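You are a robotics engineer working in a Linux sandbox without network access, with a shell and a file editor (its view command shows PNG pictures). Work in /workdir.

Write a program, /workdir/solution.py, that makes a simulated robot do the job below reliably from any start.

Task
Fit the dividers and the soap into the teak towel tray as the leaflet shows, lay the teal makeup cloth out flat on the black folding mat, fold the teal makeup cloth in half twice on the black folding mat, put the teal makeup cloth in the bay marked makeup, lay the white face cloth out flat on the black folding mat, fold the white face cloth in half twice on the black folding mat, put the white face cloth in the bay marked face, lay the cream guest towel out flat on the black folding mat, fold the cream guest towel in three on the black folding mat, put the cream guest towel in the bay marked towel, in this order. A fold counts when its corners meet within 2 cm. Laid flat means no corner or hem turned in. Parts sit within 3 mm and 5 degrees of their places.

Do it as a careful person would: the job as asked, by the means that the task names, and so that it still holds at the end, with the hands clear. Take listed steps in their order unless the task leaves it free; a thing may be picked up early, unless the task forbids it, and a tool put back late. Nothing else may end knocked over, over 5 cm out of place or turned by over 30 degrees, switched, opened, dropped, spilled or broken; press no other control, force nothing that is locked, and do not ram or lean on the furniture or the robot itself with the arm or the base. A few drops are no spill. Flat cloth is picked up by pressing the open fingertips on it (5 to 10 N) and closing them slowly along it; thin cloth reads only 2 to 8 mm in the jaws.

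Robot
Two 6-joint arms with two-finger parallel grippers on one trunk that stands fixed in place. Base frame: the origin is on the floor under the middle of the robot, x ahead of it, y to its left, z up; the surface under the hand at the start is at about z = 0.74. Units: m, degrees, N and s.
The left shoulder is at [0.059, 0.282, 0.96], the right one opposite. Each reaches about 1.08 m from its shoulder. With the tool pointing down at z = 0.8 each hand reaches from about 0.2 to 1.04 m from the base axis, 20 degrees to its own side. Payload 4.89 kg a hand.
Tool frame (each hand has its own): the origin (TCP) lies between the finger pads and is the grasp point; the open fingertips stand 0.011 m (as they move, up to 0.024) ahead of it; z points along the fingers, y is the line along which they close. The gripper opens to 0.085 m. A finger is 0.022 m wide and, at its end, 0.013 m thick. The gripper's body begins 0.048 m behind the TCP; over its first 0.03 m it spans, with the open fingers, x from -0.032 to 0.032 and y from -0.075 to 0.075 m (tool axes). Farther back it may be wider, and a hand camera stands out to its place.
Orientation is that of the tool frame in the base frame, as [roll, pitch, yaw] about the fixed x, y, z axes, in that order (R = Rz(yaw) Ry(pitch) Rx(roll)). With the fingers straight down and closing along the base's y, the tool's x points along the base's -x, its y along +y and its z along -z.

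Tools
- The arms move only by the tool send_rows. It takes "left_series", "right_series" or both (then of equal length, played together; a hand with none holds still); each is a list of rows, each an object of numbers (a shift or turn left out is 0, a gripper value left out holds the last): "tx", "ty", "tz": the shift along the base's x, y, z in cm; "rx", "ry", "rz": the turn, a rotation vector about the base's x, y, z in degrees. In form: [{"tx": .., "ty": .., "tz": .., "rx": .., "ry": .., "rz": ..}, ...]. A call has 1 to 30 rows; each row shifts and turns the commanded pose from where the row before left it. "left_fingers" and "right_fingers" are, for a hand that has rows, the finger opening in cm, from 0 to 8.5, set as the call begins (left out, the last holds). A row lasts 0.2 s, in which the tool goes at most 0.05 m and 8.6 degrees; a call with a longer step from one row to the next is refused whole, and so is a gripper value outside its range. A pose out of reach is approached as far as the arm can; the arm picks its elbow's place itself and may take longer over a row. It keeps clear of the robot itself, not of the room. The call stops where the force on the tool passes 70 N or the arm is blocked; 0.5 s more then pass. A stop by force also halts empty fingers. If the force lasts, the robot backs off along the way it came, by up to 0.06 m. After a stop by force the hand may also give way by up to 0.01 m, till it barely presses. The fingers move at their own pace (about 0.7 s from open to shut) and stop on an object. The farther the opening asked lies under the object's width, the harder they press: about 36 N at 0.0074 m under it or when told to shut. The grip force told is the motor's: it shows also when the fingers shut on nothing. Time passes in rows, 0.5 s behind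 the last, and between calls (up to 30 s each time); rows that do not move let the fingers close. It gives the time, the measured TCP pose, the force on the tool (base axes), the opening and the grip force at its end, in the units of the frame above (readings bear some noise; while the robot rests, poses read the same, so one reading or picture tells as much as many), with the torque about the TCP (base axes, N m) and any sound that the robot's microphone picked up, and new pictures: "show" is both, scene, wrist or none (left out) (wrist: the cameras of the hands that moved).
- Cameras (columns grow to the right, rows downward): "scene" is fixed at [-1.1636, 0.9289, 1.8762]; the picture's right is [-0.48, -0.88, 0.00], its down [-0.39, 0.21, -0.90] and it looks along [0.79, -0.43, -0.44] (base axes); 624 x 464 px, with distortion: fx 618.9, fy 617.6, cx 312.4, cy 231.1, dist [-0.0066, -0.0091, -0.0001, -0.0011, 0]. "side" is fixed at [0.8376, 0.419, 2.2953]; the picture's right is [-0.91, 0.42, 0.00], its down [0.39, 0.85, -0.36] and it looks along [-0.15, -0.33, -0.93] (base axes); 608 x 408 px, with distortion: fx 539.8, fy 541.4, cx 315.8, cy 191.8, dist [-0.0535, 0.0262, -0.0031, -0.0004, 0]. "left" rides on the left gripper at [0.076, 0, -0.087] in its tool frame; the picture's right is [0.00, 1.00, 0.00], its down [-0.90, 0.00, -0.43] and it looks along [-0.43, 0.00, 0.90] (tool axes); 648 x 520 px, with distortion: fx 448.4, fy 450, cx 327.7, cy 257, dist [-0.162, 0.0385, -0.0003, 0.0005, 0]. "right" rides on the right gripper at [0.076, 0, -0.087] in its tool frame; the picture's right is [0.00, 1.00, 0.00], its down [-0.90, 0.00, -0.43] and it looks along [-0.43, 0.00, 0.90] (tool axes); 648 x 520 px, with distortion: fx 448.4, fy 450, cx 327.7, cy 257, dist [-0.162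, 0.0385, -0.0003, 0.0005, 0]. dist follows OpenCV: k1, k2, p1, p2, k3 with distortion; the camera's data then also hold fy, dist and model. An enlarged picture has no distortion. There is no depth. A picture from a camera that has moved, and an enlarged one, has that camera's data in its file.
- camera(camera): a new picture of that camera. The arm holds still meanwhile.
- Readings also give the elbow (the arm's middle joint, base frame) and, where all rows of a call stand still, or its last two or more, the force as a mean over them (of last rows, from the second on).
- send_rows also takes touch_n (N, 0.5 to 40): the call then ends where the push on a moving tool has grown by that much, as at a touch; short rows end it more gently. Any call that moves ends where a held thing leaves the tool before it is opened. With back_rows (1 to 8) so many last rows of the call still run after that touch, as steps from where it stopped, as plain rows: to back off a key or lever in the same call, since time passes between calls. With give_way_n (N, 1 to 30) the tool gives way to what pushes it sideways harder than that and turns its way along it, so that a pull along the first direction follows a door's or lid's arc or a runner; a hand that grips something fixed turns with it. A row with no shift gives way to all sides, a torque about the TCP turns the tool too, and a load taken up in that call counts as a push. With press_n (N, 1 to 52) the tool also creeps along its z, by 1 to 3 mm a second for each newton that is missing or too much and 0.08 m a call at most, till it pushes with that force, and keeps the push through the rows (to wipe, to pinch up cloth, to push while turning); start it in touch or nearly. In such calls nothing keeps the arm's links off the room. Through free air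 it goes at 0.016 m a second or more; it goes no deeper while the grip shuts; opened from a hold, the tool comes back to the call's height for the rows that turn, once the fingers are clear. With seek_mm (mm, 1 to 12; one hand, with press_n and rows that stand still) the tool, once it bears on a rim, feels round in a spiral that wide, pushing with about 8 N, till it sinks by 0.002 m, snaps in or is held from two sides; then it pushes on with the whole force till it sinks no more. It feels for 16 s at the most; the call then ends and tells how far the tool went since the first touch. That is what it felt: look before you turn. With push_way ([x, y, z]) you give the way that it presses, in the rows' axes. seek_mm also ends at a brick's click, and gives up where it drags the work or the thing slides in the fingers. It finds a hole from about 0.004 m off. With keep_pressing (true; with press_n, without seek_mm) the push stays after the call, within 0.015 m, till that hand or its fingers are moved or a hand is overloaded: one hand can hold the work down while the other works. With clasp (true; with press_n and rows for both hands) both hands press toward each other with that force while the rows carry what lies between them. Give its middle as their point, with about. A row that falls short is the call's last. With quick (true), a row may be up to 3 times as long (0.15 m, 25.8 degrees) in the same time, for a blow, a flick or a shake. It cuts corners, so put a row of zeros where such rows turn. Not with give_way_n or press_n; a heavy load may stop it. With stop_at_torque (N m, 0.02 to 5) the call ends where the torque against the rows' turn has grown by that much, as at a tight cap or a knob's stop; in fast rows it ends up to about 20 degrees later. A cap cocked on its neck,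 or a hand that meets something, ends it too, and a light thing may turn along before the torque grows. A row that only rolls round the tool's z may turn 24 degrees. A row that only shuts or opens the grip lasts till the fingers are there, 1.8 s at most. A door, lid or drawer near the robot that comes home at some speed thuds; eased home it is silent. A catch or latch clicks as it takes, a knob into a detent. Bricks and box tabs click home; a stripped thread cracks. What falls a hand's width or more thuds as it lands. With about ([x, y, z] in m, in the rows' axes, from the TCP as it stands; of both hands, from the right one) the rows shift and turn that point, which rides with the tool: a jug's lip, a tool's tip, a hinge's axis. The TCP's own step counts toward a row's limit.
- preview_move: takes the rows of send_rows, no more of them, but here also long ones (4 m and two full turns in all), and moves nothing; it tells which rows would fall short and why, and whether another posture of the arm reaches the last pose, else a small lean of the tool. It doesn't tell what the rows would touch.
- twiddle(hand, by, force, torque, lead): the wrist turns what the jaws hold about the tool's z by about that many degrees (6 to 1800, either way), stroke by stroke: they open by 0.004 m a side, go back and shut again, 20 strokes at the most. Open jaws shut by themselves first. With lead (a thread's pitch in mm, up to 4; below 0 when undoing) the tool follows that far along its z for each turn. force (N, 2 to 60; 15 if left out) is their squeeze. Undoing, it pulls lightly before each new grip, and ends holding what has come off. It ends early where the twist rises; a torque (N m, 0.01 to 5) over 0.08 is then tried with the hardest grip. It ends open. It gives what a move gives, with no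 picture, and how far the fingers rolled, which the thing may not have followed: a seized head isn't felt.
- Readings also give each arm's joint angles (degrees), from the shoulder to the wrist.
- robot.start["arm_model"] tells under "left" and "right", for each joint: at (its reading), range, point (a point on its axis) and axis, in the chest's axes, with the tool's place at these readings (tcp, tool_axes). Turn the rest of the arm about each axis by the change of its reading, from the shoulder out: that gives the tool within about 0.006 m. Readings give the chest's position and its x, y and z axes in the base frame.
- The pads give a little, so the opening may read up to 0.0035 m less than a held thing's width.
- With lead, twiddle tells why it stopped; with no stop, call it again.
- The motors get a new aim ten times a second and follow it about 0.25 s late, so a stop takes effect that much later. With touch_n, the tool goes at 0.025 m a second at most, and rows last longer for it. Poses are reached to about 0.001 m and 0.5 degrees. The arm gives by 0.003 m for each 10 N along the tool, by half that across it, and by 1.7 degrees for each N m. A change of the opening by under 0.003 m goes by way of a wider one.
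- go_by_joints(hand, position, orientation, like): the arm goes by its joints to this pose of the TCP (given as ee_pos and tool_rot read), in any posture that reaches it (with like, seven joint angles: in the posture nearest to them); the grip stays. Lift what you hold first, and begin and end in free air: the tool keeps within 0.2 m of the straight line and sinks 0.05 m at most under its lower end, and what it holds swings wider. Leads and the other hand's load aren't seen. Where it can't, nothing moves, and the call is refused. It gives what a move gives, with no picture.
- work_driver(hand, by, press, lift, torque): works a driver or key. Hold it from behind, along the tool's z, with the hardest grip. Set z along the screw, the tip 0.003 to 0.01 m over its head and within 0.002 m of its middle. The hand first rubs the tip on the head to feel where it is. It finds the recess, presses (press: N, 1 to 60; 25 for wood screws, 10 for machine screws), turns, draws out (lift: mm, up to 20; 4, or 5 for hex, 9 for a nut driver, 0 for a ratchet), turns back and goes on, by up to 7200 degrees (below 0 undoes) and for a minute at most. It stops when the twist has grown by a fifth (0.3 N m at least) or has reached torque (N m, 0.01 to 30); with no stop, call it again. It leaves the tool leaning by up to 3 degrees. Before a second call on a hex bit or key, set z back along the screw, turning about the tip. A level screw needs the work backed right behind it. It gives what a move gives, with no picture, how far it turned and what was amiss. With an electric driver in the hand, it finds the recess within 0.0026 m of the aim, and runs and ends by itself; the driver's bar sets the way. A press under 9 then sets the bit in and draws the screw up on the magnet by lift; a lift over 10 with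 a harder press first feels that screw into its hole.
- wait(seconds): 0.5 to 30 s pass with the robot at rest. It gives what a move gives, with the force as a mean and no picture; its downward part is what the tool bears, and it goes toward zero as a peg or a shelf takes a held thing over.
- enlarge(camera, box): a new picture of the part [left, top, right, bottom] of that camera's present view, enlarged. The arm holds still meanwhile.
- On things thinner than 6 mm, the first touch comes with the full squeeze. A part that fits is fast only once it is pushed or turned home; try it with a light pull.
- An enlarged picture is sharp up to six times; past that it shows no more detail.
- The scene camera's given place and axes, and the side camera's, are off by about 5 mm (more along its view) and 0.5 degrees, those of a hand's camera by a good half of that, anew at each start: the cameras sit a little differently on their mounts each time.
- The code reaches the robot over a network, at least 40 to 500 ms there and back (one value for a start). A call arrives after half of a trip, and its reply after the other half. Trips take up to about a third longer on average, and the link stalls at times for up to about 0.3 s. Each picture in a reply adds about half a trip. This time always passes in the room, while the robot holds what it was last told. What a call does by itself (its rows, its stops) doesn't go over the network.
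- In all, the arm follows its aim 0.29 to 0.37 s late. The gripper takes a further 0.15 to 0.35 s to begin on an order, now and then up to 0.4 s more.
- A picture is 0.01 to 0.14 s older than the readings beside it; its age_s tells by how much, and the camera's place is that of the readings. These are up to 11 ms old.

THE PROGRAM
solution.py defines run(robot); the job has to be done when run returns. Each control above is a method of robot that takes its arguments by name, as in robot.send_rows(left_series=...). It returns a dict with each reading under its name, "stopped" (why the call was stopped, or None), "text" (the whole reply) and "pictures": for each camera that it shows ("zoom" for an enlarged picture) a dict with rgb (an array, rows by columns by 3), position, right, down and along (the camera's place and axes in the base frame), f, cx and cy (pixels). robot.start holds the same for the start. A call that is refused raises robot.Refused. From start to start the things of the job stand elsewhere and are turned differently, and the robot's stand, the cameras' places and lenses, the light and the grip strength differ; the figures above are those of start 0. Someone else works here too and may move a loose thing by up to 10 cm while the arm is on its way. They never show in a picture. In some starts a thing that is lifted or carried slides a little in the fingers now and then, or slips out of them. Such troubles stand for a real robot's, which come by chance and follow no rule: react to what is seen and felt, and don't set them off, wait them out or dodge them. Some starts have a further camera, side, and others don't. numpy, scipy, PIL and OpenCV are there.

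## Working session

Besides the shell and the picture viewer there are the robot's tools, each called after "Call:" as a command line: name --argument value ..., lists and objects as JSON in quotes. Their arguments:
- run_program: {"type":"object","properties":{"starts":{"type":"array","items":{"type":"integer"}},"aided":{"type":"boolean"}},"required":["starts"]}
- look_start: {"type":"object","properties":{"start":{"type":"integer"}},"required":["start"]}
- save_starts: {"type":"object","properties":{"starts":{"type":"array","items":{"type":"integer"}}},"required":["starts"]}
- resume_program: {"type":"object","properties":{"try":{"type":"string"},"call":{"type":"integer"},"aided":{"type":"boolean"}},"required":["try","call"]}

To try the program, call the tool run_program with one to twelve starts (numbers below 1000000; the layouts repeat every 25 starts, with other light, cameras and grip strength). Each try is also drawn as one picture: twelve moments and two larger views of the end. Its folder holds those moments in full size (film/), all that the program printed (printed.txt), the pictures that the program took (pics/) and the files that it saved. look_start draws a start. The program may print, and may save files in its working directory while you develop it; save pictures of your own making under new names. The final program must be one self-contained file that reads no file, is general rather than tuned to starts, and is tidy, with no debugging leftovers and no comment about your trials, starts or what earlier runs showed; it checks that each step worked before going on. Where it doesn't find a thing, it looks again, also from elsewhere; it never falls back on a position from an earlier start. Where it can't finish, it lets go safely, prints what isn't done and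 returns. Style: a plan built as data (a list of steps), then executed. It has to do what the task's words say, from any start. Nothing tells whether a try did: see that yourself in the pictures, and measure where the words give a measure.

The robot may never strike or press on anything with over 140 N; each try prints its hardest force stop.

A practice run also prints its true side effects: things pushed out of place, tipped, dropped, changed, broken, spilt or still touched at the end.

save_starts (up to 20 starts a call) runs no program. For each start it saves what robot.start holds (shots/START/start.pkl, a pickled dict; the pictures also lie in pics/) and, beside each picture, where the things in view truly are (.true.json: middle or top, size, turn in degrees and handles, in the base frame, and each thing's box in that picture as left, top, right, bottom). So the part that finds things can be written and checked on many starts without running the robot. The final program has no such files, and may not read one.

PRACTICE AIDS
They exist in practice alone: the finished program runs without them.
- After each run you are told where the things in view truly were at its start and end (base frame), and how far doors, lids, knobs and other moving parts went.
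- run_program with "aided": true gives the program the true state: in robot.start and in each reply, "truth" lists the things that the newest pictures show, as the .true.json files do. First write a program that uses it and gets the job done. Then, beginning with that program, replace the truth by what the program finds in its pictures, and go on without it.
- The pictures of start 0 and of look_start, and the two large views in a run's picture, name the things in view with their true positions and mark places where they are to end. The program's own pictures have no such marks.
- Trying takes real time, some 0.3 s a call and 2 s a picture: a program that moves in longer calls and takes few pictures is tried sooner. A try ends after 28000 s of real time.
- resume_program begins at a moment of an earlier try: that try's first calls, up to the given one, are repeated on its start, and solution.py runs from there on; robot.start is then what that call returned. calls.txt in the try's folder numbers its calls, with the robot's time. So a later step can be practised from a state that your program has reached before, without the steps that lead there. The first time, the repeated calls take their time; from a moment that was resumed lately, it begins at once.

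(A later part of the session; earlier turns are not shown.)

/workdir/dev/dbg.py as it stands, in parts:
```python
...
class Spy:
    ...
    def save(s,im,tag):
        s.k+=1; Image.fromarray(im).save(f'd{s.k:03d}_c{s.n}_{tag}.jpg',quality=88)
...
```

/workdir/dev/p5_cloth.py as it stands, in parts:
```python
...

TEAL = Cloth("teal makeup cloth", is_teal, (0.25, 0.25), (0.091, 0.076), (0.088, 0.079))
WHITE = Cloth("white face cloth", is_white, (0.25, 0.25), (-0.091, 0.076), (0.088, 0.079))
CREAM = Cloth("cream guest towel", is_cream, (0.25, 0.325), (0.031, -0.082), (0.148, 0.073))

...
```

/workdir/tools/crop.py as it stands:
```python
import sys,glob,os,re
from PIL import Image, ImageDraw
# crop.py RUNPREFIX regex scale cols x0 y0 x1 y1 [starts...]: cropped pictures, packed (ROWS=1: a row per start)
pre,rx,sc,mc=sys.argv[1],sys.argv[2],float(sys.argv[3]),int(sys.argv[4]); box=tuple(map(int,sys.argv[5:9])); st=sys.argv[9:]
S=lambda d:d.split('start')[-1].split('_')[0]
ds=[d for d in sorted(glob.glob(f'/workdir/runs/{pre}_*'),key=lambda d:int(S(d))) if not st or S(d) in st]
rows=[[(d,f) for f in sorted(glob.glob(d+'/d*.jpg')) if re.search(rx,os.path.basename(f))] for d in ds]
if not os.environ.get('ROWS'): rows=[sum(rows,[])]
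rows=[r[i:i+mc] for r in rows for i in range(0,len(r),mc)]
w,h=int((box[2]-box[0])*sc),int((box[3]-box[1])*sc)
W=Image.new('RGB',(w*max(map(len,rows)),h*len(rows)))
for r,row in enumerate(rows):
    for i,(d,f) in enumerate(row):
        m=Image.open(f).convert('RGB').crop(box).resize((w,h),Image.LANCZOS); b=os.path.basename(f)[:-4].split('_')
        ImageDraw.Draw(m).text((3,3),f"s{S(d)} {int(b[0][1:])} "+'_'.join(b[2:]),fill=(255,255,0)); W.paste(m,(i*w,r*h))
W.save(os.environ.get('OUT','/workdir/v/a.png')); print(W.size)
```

```bash
cd /workdir; grep -H -E "^# (ONCE|TWICE|THREE|CLOTH)" runs/017_*/log.txt | sed 's/runs.017_start//; s/.log.txt//' | grep -B1 -E "ONCE|TWICE|THREE" | grep -v '^--' | sed "s/'//g; s/ makeup cloth//; s/ face cloth//; s/ guest towel//" | python -c "
import sys,re
for l in sys.stdin: print(re.sub(r'(\d)\.\d{3}(?=[ \]])',r'\1',re.sub(r' +',' ',l.rstrip())) if 'CLOTH' not in l else l.rstrip())" | cut -c1-190; python tools/crop.py 017 '_(fold1|fold2|fold3)\.jpg' 0.55 8 180 60 540 420
```

```text
0:# CLOTH cream {second: over, w2: 0.044, height: 0.006, w3: 0.036, tilt3: 5, flip: True, low: 0.025, rel: sweep}
0:# THREE [176 105.34 166 95] [189 207] [19 1 0. 0. ] [-63 106]
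1:# CLOTH white {second: middle, w2: 0.055, offset: 0.012, inset: 0.01, toe: 3, w3: 0.036, tilt3: 5, flip: True, low: 0.025, rel: sweep}
1:# ONCE [234.21 120 244 115] [273 260] [3 0. 2 0. ] [ 0 -35. ]
1:# TWICE [140 118 123 97] [160.5 178] [0. 0. 0 6] [ 28 -70]
11:# CLOTH cream {second: over, w2: 0.044, height: 0.006, w3: 0.045, tilt3: 3.5, flip: True, low: 0.014, rel: drop}
11:# THREE [141 180 115 104] [156 215.8 ] [0. 0. 0. 1] [ 93 256.46 ]
14:# CLOTH teal {second: middle, w2: 0.055, offset: 0.012, inset: 0.01, toe: 3, w3: 0.058, tilt3: 3, flip: False, low: 0.008, rel: sweep}
14:# ONCE [244 121 240 121] [269 272.48 ] [1 1 0. 0. ] [-0 58]
14:# TWICE [130 116 116.22 159] [204 160] [2 0. 0 0. ] [23 76]
14:# CLOTH white {second: over, w2: 0.032, height: 0.008, w3: 0.045, tilt3: 3.5, flip: True, low: 0.014, rel: drop}
14:# ONCE [243 119 254 116] [276 273] [0.28 2 0. 3.61 ] [-0 62]
14:# TWICE [114 120 126 123] [169 172] [0 0.39 0. 0. ] [-63 61]
14:# CLOTH cream {second: middle, w2: 0.055, offset: 0.006, inset: 0.008, toe: 7, w3: 0.045, tilt3: 3.5, flip: False, low: 0.01, rel: sweep}
14:# THREE [245 108 260.2 99] [274 271] [3 4 0. 2] [-29 111]
15:# CLOTH cream {second: middle, w2: 0.045, offset: 0.008, inset: 0.009, toe: 4, w3: 0.036, tilt3: 5, flip: True, low: 0.025, rel: sweep}
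15:# THREE [242 104 244 107] [268 262] [0. 0. 0 0. ] [ -8 102]
19:# CLOTH white {second: over, w2: 0.044, height: 0.006, w3: 0.036, tilt3: 5, flip: True, low: 0.025, rel: sweep}
19:# ONCE [248 122 244 122] [275 274] [0. 1.94 0 0] [ 0 -23]
19:# TWICE [122 122 114 118] [167 170] [0. 0 0 0. ] [-63.76 -29]
2:# CLOTH teal {second: over, w2: 0.032, height: 0.008, w3: 0.036, tilt3: 5, flip: True, low: 0.025, rel: sweep}
2:# ONCE [243 121 243 122] [272 273] [0. 0 0. 0. ] [-0 58]
2:# TWICE [120 121 125 122] [170 175] [0. 0. 0. 0.] [-60 59]
2:# CLOTH white {second: middle, w2: 0.055, offset: 0.006, inset: 0.008, toe: 7, w3: 0.058, tilt3: 3, flip: False, low: 0.008, rel: sweep}
2:# ONCE [241 119 253 122] [270 280] [3 1 0 0. ] [ 0 59]
2:# TWICE [132 68 174 113] [179 169] [0. 0. 0. 0.] [26 74]
2:# CLOTH cream {second: over, w2: 0.036, height: 0.007, w3: 0.045, tilt3: 3.5, flip: True, low: 0.014, rel: drop}
2:# THREE [ 95 152 94 188] [182 204] [0. 0 0. 5] [ 66 237]
3:# CLOTH cream {second: middle, w2: 0.055, offset: 0.012, inset: 0.01, toe: 3, w3: 0.045, tilt3: 3.5, flip: False, low: 0.01, rel: sweep}
3:# THREE [253 103 247.03 105] [272 269] [0. 0.95 0 1] [ -9.53 -108]
4:# CLOTH cream {second: middle, w2: 0.055, offset: 0.006, inset: 0.008, toe: 7, w3: 0.058, tilt3: 3, flip: False, low: 0.008, rel: sweep}
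4:# THREE [246 66 243 64] [274 231.09 ] [11 6 4.62 1] [-35 129]
6:# CLOTH white {second: over, w2: 0.036, height: 0.007, w3: 0.058, tilt3: 3, flip: False, low: 0.008, rel: sweep}
6:# ONCE [251 114 241 119] [274 271] [0. 0 1 2] [ 4 -1]
6:# TWICE [122 125 111 123] [170 171] [0. 1 2 0. ] [-62 -1]
7:# CLOTH teal {second: over, w2: 0.044, height: 0.006, w3: 0.058, tilt3: 3, flip: False, low: 0.008, rel: sweep}
7:# ONCE [245 122 239.96 121.24 ] [276 266] [1 0. 0. 0] [ 0 17]
7:# TWICE [117 119 119 122] [168 170] [0. 0. 0. 0.] [-59.4 18]
7:# CLOTH white {second: middle, w2: 0.055, offset: 0.012, inset: 0.01, toe: 3, w3: 0.045, tilt3: 3.5, flip: True, low: 0.014, rel: drop}
7:# ONCE [242 127.97 236 123] [269 271] [2 3 0 2] [ 3 15]
7:# TWICE [112 131.58 123 136] [177 178] [4 1 0. 0] [14 31]
7:# CLOTH cream {second: over, w2: 0.032, height: 0.008, w3: 0.045, tilt3: 3.5, flip: False, low: 0.01, rel: sweep}
7:# THREE [252.74 104 253.33 104] [272 275] [0 2 0. 2] [ 7 113]
9:# CLOTH white {second: middle, w2: 0.055, offset: 0.006, inset: 0.008, toe: 7, w3: 0.045, tilt3: 3.5, flip: False, low: 0.01, rel: sweep}
9:# ONCE [241 120 239 117] [271 265] [0. 0. 1 0. ] [ 0 -19]
9:# TWICE [111 120 139 163] [157 214] [0 0. 1 6] [ 29 -31]
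9:# CLOTH cream {second: over, w2: 0.036, height: 0.007, w3: 0.036, tilt3: 5, flip: True, low: 0.025, rel: sweep}
9:# THREE [223 260 156 209] [340 242] [11 24 15 45] [ 3 -98]
(1584, 1188)
```

View /workdir/v/a.png

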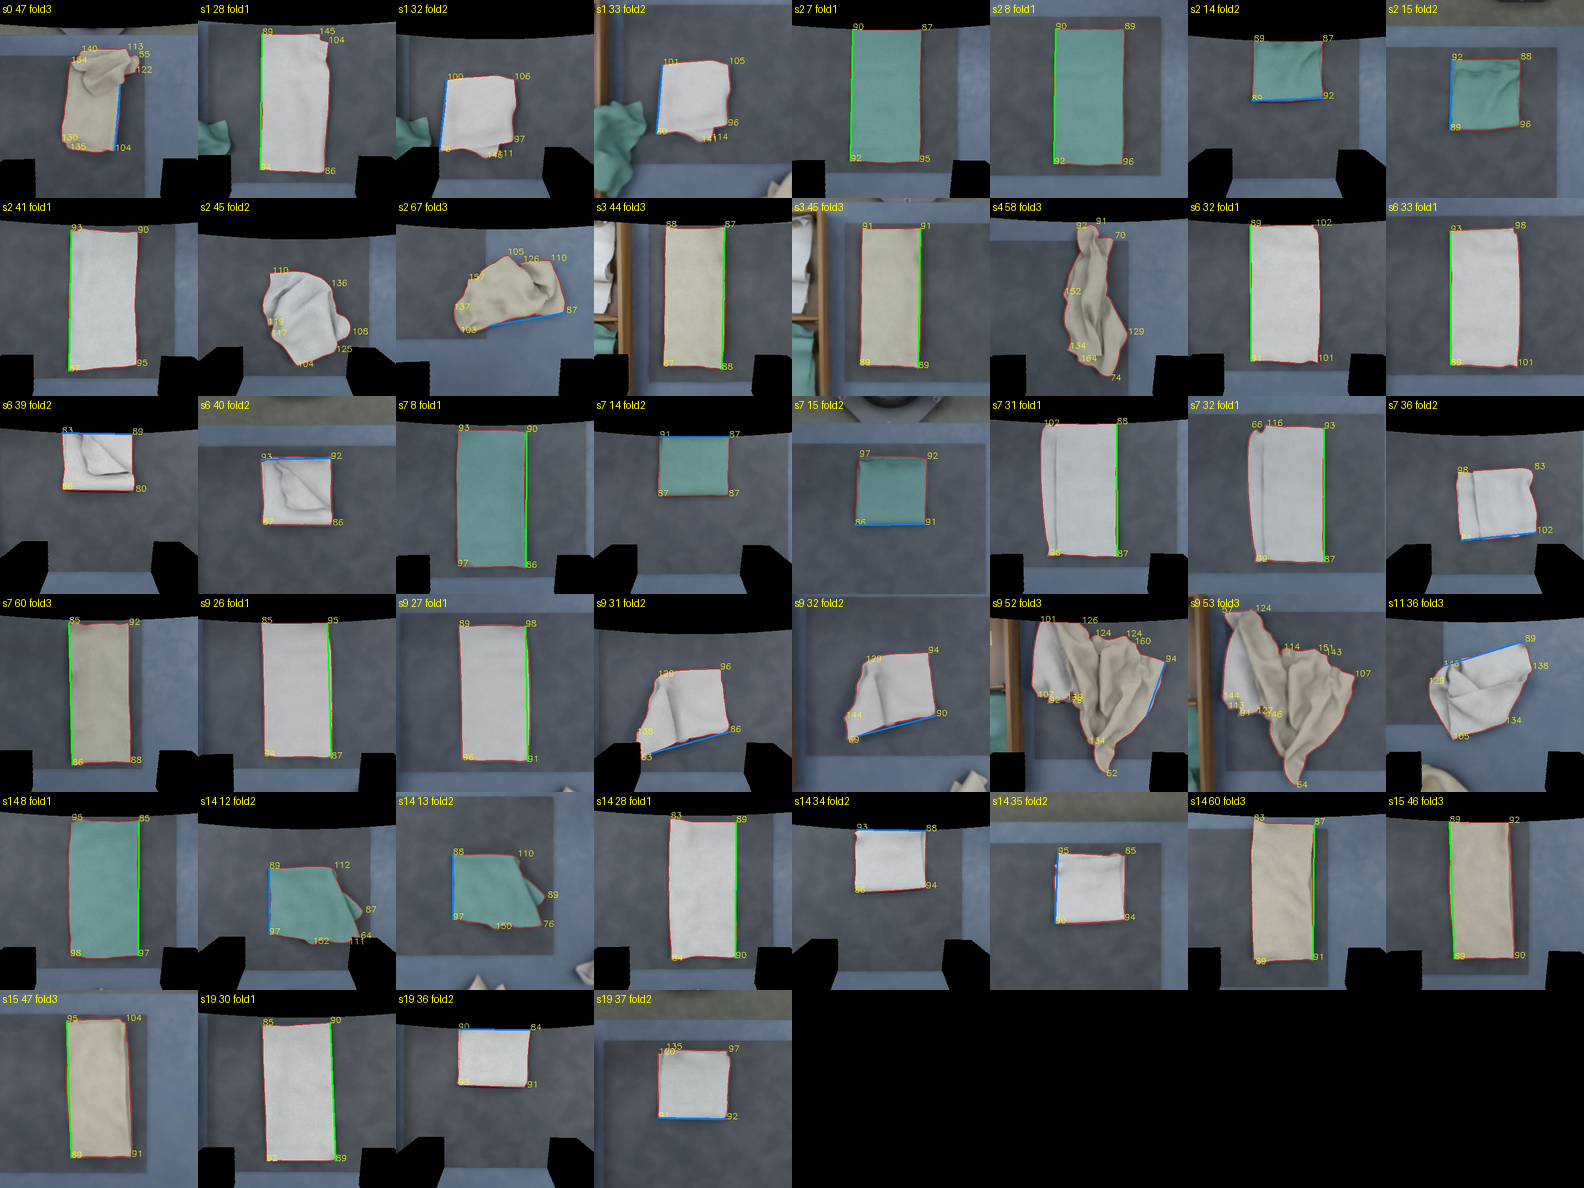

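```bash
cd /workdir; ls runs/017_start7/d*.jpg | xargs -n1 basename | tr '\n' ' '; grep -h -A8 "^# over" runs/017_start{2,6,7,14,19}/log.txt | grep -E "^# over|pinched" ; grep -h -A12 "^# over" runs/017_start{2,6,7,14,19}/log.txt | grep -E "pinched"; python - <<'E'
from PIL import Image, ImageDraw
import glob,re,os
rows=[]
for s in (2,6,7,14,19):
    fs=sorted(glob.glob(f'/workdir/runs/017_start{s}/d*.jpg'))
    i=[k for k,f in enumerate(fs) if f.endswith('Wopen.jpg')][0]
    j=[k for k,f in enumerate(fs) if f.endswith('inspect.jpg') and k>i][0]
    rows.append([fs[i-3],fs[i-2],fs[i],fs[j]])
W=Image.new('RGB',(4*420,5*300))
for r,row in enumerate(rows):
    for c,f in enumerate(row):
        m=Image.open(f).convert('RGB')
        if 'inspect' in f: m=m.crop((130,20,520,300))
        elif '_W' in f: m=m.crop((60,100,590,480))
        m=m.resize((420,300),Image.LANCZOS); ImageDraw.Draw(m).text((3,3),f[18:],fill=(255,255,0)); W.paste(m,(c*420,r*300))
W.save('/workdir/v/a.png')
E
```

```text
d001_c87_heap.jpg d002_c89_heap.jpg d003_c98_drag.jpg d004_c108_part.jpg d005_c123_whole.jpg d006_c134_whole.jpg d007_c136_flat.jpg d008_c147_fold1.jpg d009_c156_Zgrip.jpg d010_c158_Zhang.jpg d011_c159_Whang.jpg d012_c162_Zopen.jpg d013_c163_Wopen.jpg d014_c167_fold2.jpg d015_c169_fold2.jpg d016_c171_inspect.jpg d017_c175_pick.jpg d018_c184_Zgrip3.jpg d019_c186_Zhang3.jpg d020_c187_Whang3.jpg d021_c190_Zlaid3.jpg d022_c191_Wlaid3.jpg d023_c195_bay.jpg d024_c197_heap.jpg d025_c199_heap.jpg d026_c210_drag.jpg d027_c220_part.jpg d028_c230_whole.jpg d029_c241_whole.jpg d030_c243_flat.jpg d031_c254_fold1.jpg d032_c256_fold1.jpg d033_c262_Zgrip.jpg d034_c264_Zhang.jpg d035_c265_Whang.jpg d036_c270_fold2.jpg d037_c272_inspect.jpg d038_c276_pick.jpg d039_c285_Zgrip3.jpg d040_c287_Zhang3.jpg d041_c288_Whang3.jpg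 d042_c291_Zlaid3.jpg d043_c292_Wlaid3.jpg d044_c296_bay.jpg d045_c298_heap.jpg d046_c300_heap.jpg d047_c311_drag.jpg d048_c322_stretch.jpg d049_c333_drag.jpg d050_c343_part.jpg d051_c345_part.jpg d052_c355_part.jpg d053_c357_part.jpg d054_c367_part.jpg d055_c369_part.jpg d056_c380_whole.jpg d057_c391_whole.jpg d058_c402_whole.jpg d059_c404_flat.jpg d060_c415_fold3.jpg d061_c417_inspect.jpg d062_c421_pick.jpg d063_c430_Zgrip3.jpg d064_c432_Zhang3.jpg d065_c433_Whang3.jpg d066_c436_Zlaid3.jpg d067_c437_Wlaid3.jpg d068_c441_bay.jpg # over 89 {'right': 0, 'left': -180} [array([-0.137, -7.999]), array([0.068, 3.999])]
# over 90 {'right': 0, 'left': -180} [array([-0.008, -4.   ]), array([ 0.021, 10.   ])]
# over 90 {'right': 0, 'left': -180} [array([  0.005, -10.   ]), array([-0.002,  4.   ])]
# over 92 {'right': 0, 'left': -180} [array([  0.402, -11.993]), array([-0.134,  3.998])]
# over 90 {'right': 0, 'left': -180} [array([-0.001, -4.   ]), array([ 0.002, 10.   ])]
# pinched 0.032 [('left', 0.0031, 5.2, 8), ('right', 0.0029, 9.9, 5)]
# pinched 0.036 [('left', 0.0108, 27.7, 5), ('right', 0.0063, 18.1, 10)]
# pinched 0.044 [('left', 0.0112, 39.7, 10), ('right', 0.0069, 19.9, 5)]
# pinched 0.032 [('left', 0.0025, 6.5, 12), ('right', 0.0038, 10.5, 5)]
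# pinched 0.044 [('left', 0.0033, 13.8, 5), ('right', 0.0028, 31.4, 10)]
```

View /workdir/v/a.png

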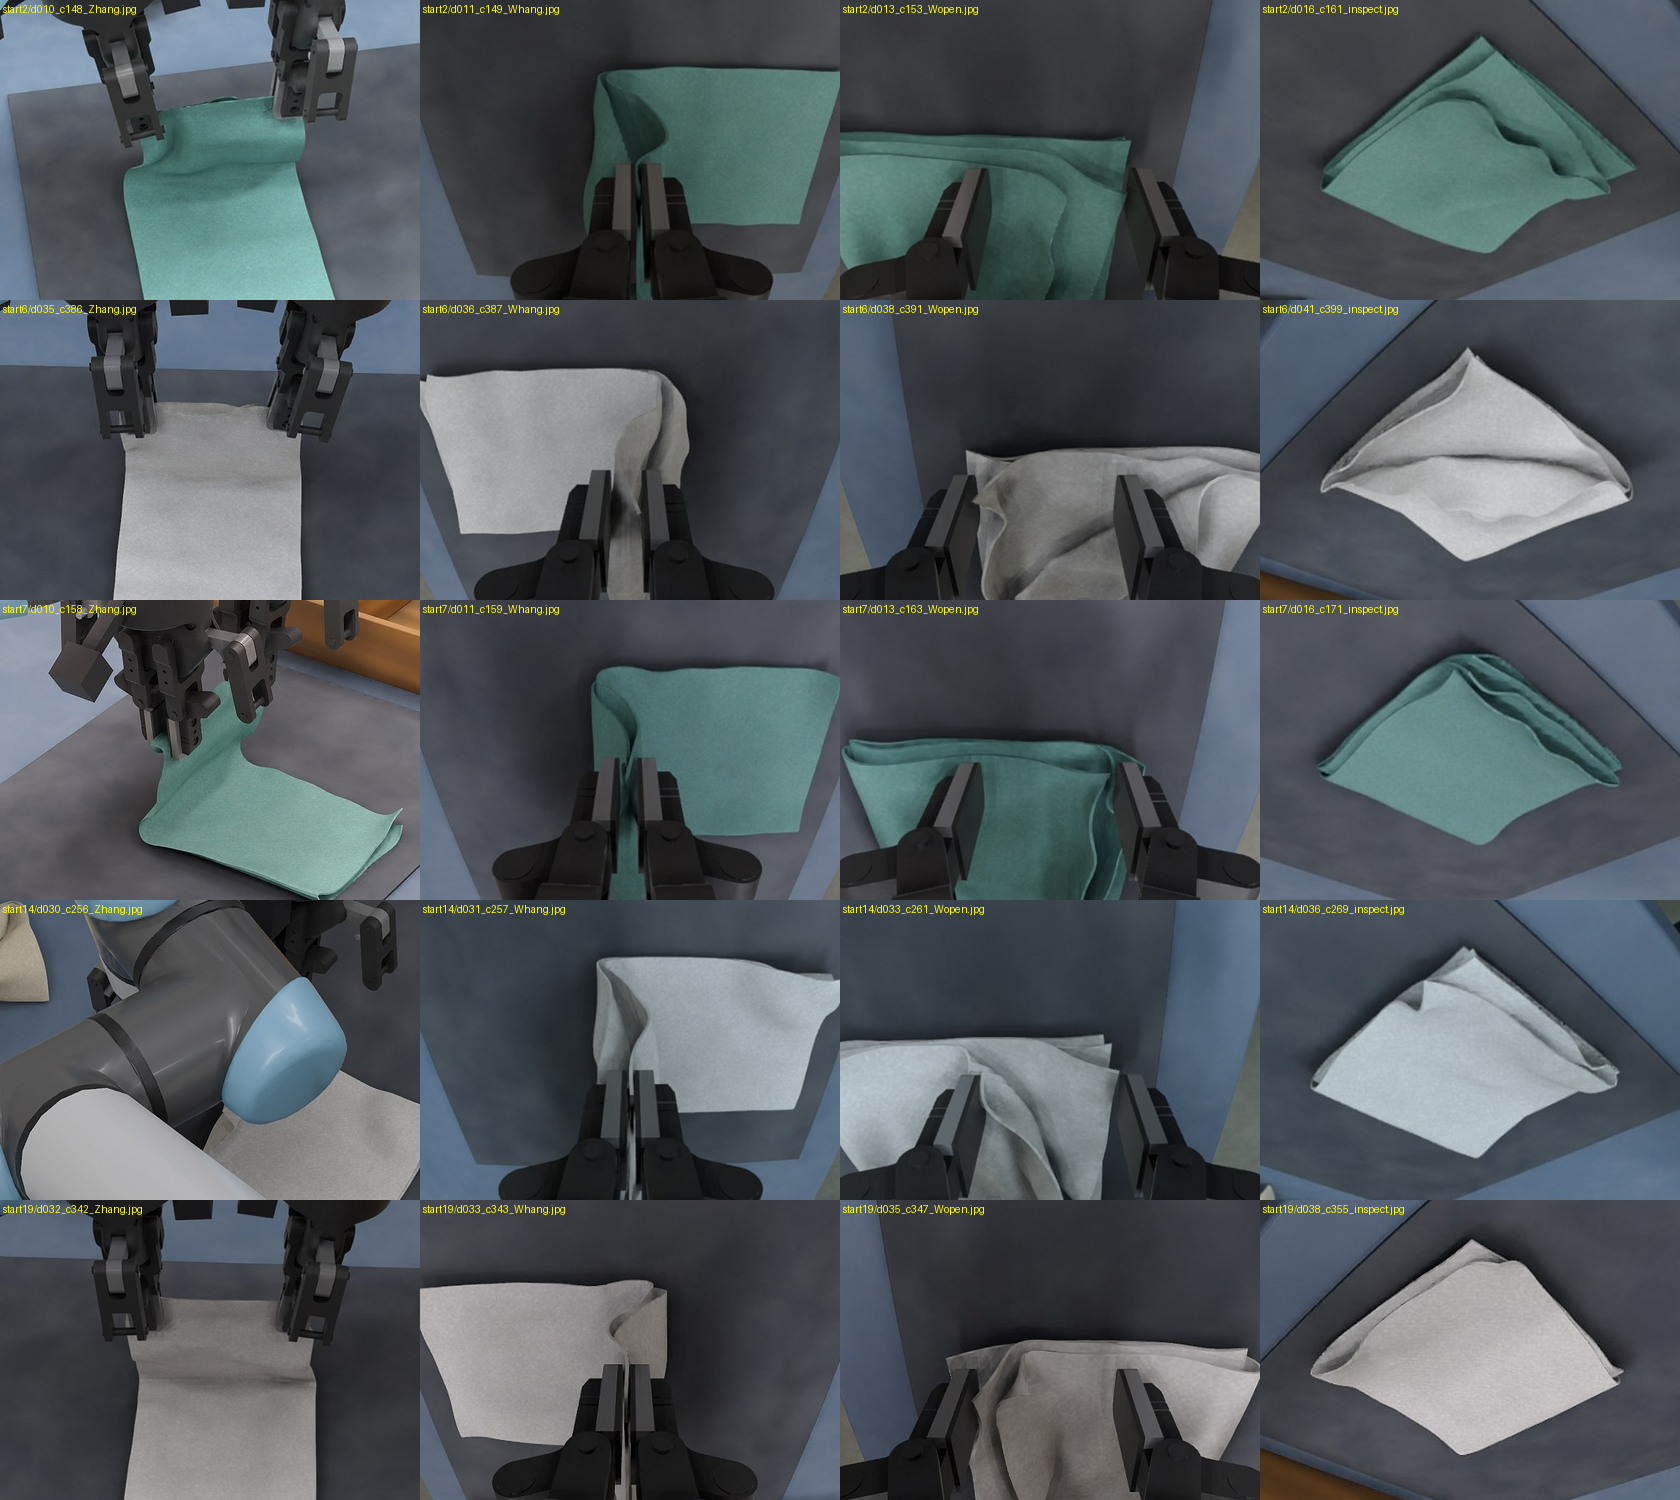

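```bash
cd /workdir; python - <<'E'
from PIL import Image, ImageDraw
import glob,re,os
fs=['2/d013_c153_Wopen','2/d016_c161_inspect','2/d009*Zgrip','19/d035_c347_Wopen','19/d038_c355_inspect','19/d031*Zgrip','7/d013*Wopen','7/d016*inspect','7/d009*Zgrip']
W=Image.new('RGB',(3*600,3*440))
for i,p in enumerate(fs):
    f=glob.glob('/workdir/runs/017_start'+p+'.jpg')[0]; m=Image.open(f).convert('RGB')
    if 'inspect' in f: m=m.crop((170,30,500,272))
    elif '_W' in f: m=m.crop((130,220,520,506))
    m=m.resize((600,440),Image.LANCZOS); ImageDraw.Draw(m).text((3,3),f[18:],fill=(255,255,0)); W.paste(m,(i%3*600,i//3*440))
W.save('/workdir/v/a.png')
E
grep -h -A18 "^# over" runs/017_start2/log.txt | cut -c1-220
```

```text
# over 89 {'right': 0, 'left': -180} [array([-0.137, -7.999]), array([0.068, 3.999])]
138 t=288.6 (5) 12 {'left_fingers': 3.2, 'right_fingers': 3.2} L [0.7614,-0.1114,0.8269] [-178,8,89] F[-0.3,-0.6,0.3] w0.0323 g0.0 R [0.7576,-0.2107,0.8293] [177,4,-91] F[-0.1,-0.1,0.5] w0.0321 g0.1 
139 t=290.8 (6) 3  L [0.7586,-0.1119,0.7737] [-178,8,89] F[-0.8,0.2,0.5] w0.0323 g0.1 R [0.7593,-0.2124,0.7722] [178,4,-91] F[-0.2,0.0,0.4] w0.0321 g0.0 
140 t=292.4 (6) 4 {'press_n': 7} L [0.7584,-0.1128,0.7683] [-178,8,89] F[-1.7,0.0,7.8] w0.0323 g0.4 R [0.7597,-0.2123,0.7679] [178,4,-91] F[0.2,-0.3,8.3] w0.0321 g0.8 
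141 t=294.2 (7) 2 {'left_fingers': np.float64(2.5), 'right_fingers': np.float64(2.5), 'press_n': 7} L [0.756,-0.1128,0.7687] [-178,8,89] F[2.9,1.3,6.7] w0.0259 g1.2 R [0.7569,-0.2123,0.7685] [178,4,-91] F[1.3,-2.1,8.0] w
142 t=296.0 (8) 2 {'left_fingers': np.float64(1.8), 'right_fingers': np.float64(1.8), 'press_n': 7} L [0.7531,-0.1129,0.7693] [-178,8,89] F[3.8,1.3,7.4] w0.0168 g3.3 R [0.7534,-0.212,0.7692] [178,4,-91] F[3.7,-0.7,7.0] w
143 t=297.8 (7) 2 {'left_fingers': np.float64(1.1), 'right_fingers': np.float64(1.1), 'press_n': 7} L [0.7485,-0.113,0.7693] [-178,8,90] F[3.8,-1.1,6.6] w0.0109 g0.2 R [0.7497,-0.2119,0.7693] [178,4,-91] F[2.1,0.6,5.3] w
144 t=304.2 (32) 4 {'left_fingers': 0, 'right_fingers': 0, 'press_n': 7} L [0.7464,-0.1131,0.7693] [-178,8,89] F[-2.2,0.9,5.9] w0.0031 g5.5 R [0.7498,-0.2117,0.7691] [178,4,-91] F[1.7,2.5,6.0] w0.0029 g10.3 
145 t=305.6 (7) 3  L [0.7464,-0.1131,0.7694] [-178,8,89] F[-0.9,1.2,2.6] w0.0031 g5.2 R [0.7498,-0.2115,0.7693] [178,4,-91] F[1.4,0.0,3.1] w0.0029 g9.9 
# pinched 0.032 [('left', 0.0031, 5.2, 8), ('right', 0.0029, 9.9, 5)]
146 enlarge {'camera': 'scene', 'box': [282, 194, 345, 245]}
147 t=308.3 (12) 8  L [0.65,-0.1089,0.8546] [-180,10,90] F[0.3,0.3,-0.2] w0.0016 g34.4 R [0.6481,-0.2104,0.8553] [180,4,-91] F[0.2,0.0,0.0] w0.0023 g9.6 
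148 enlarge {'camera': 'scene', 'box': [283, 199, 353, 255]}
149 camera {'camera': 'right'}
150 t=311.0 (13) 8  L [0.5511,-0.1082,0.7799] [-180,10,91] F[-0.4,-0.3,-0.4] w0.0016 g34.7 R [0.5517,-0.2089,0.7814] [-180,4,-89] F[0.0,0.3,4.1] w0.0023 g9.1 
151 t=312.6 (8) 1 {'left_fingers': 5.0, 'right_fingers': 5.0} L [0.551,-0.1083,0.7791] [-180,10,91] F[-0.3,-0.8,0.4] w0.0499 g0.0 R [0.5503,-0.2098,0.7797] [-180,4,-89] F[0.9,0.2,0.4] w0.0502 g0.0 
152 enlarge {'camera': 'scene', 'box': [287, 227, 359, 285]}
153 camera {'camera': 'right'}
154 t=315.1 (9) 7  L [0.4861,-0.1081,0.7771] [-180,10,91] F[-0.6,0.3,-0.3] w0.0499 g0.1 R [0.4879,-0.2067,0.7754] [180,4,-89] F[-0.6,-0.6,-0.4] w0.0502 g0.0 
```

View /workdir/v/a.png

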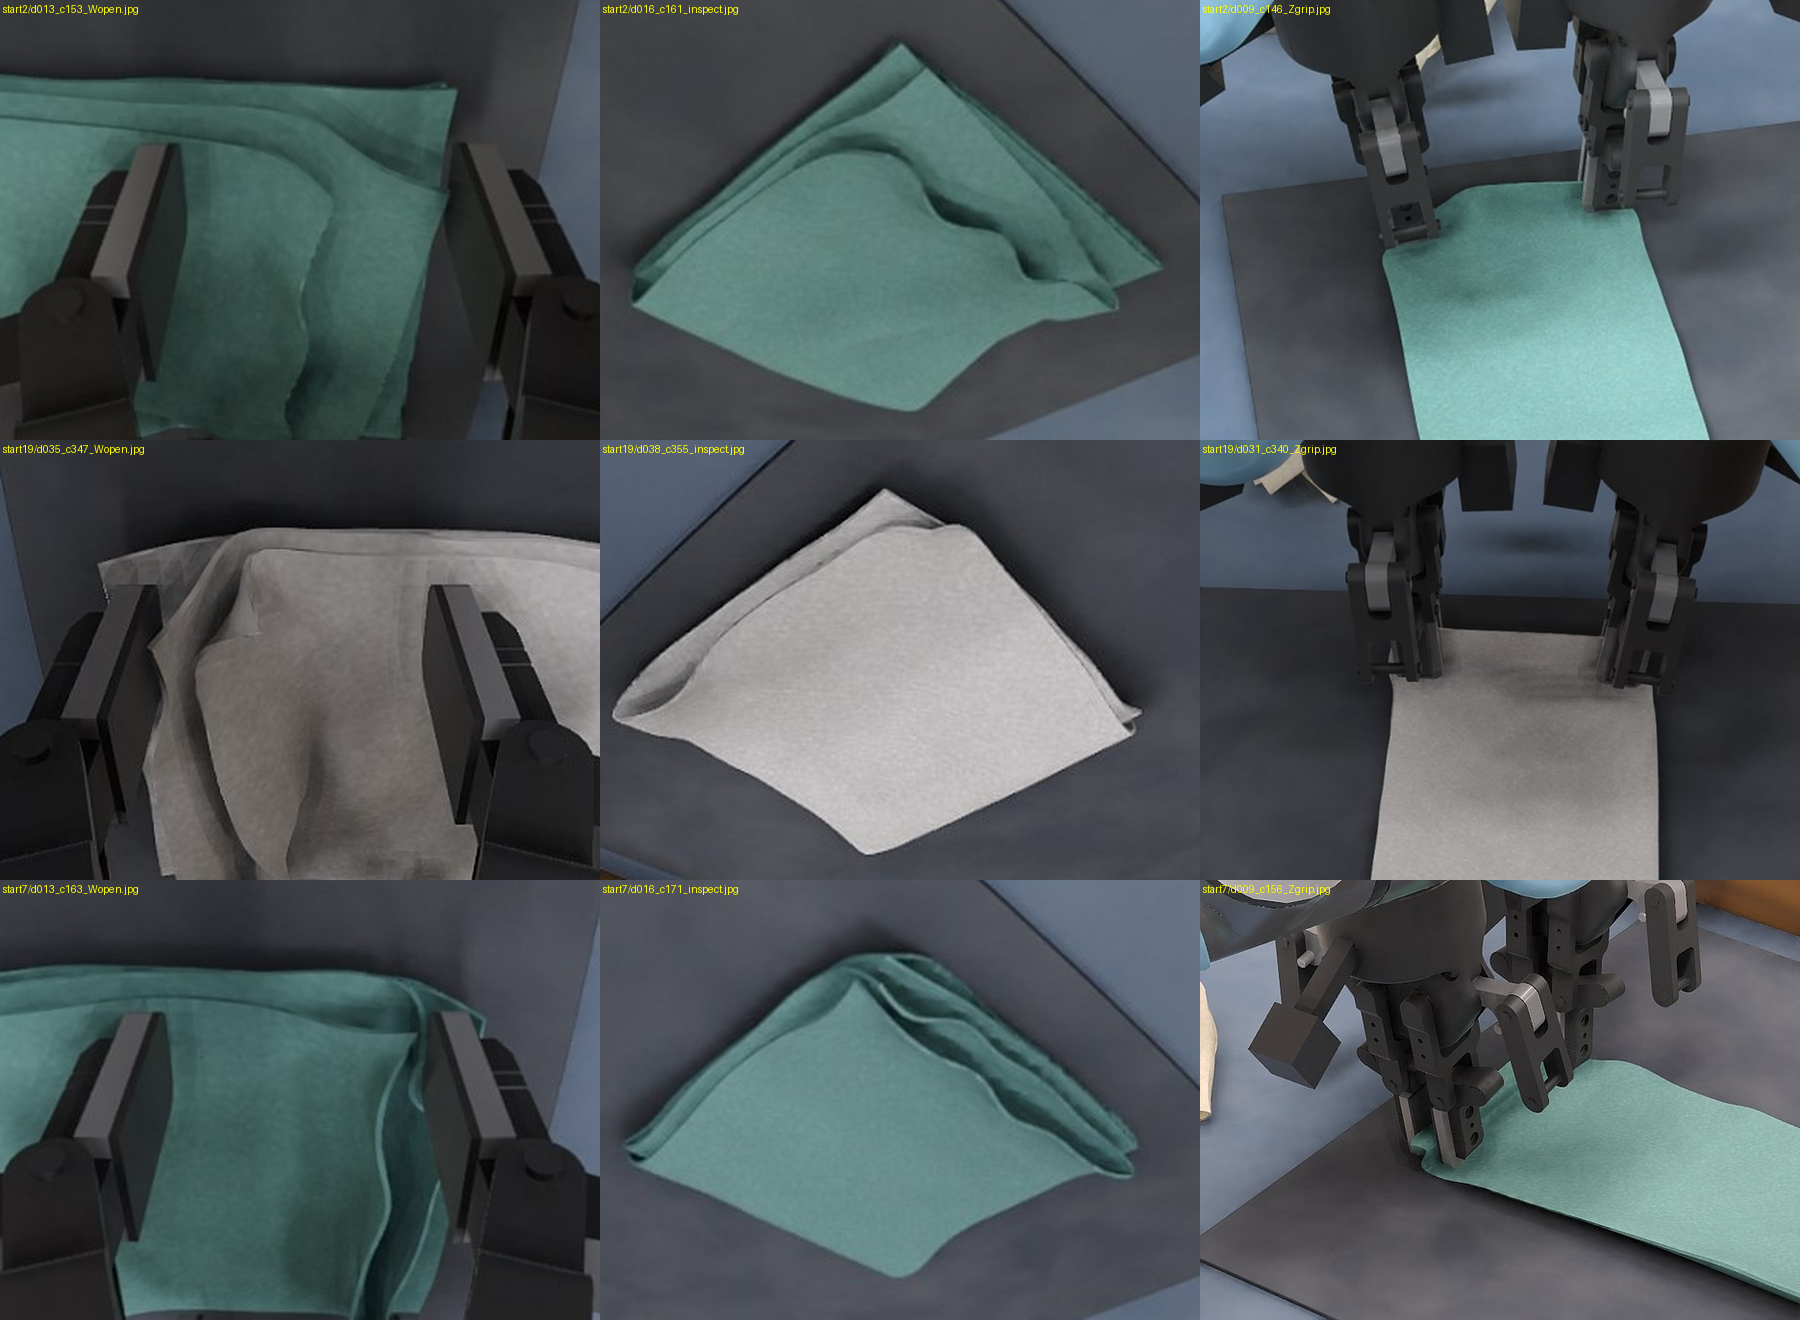

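```bash
cd /workdir; for s in 1 2 7 9 14; do grep -A8 -E "^# middle (8|9)" runs/017_start$s/log.txt | grep pinched; done; python - <<'E'
from PIL import Image, ImageDraw
import glob,re,os
rows=[]
for s in (1,2,7,9,14):
    fs=sorted(glob.glob(f'/workdir/runs/017_start{s}/d*.jpg'))
    i=[k for k,f in enumerate(fs) if f.endswith('Whang.jpg') and 'open' not in fs[k+1]][0]
    j=[k for k,f in enumerate(fs) if f.endswith('inspect.jpg') and k>i][0]
    rows.append([fs[i-2],fs[i-1],fs[i],fs[j]])
W=Image.new('RGB',(4*400,5*280))
for r,row in enumerate(rows):
    for c,f in enumerate(row):
        m=Image.open(f).convert('RGB')
        if 'inspect' in f: m=m.crop((130,20,520,300))
        elif '_W' in f: m=m.crop((60,100,590,480))
        m=m.resize((400,280),Image.LANCZOS); ImageDraw.Draw(m).text((3,3),f[18:],fill=(255,255,0)); W.paste(m,(c*400,r*280))
W.save('/workdir/v/a.png')
E
```

```text
# pinched 0.055 [('left', 0.0089, 32.7, 5), ('right', 0.0037, 9.9, 6)]
# pinched 0.055 [('left', 0.0069, 20.6, 4), ('right', 0.0027, 5.9, 7)]
# pinched 0.055 [('left', 0.0029, 10.4, 4), ('right', 0.0024, 12.3, 3)]
# pinched 0.055 [('left', 0.0025, 39.9, 7), ('right', 0.0027, 5.2, 4)]
# pinched 0.055 [('left', 0.0028, 8.8, 4), ('right', 0.0025, 31.1, 5)]
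```

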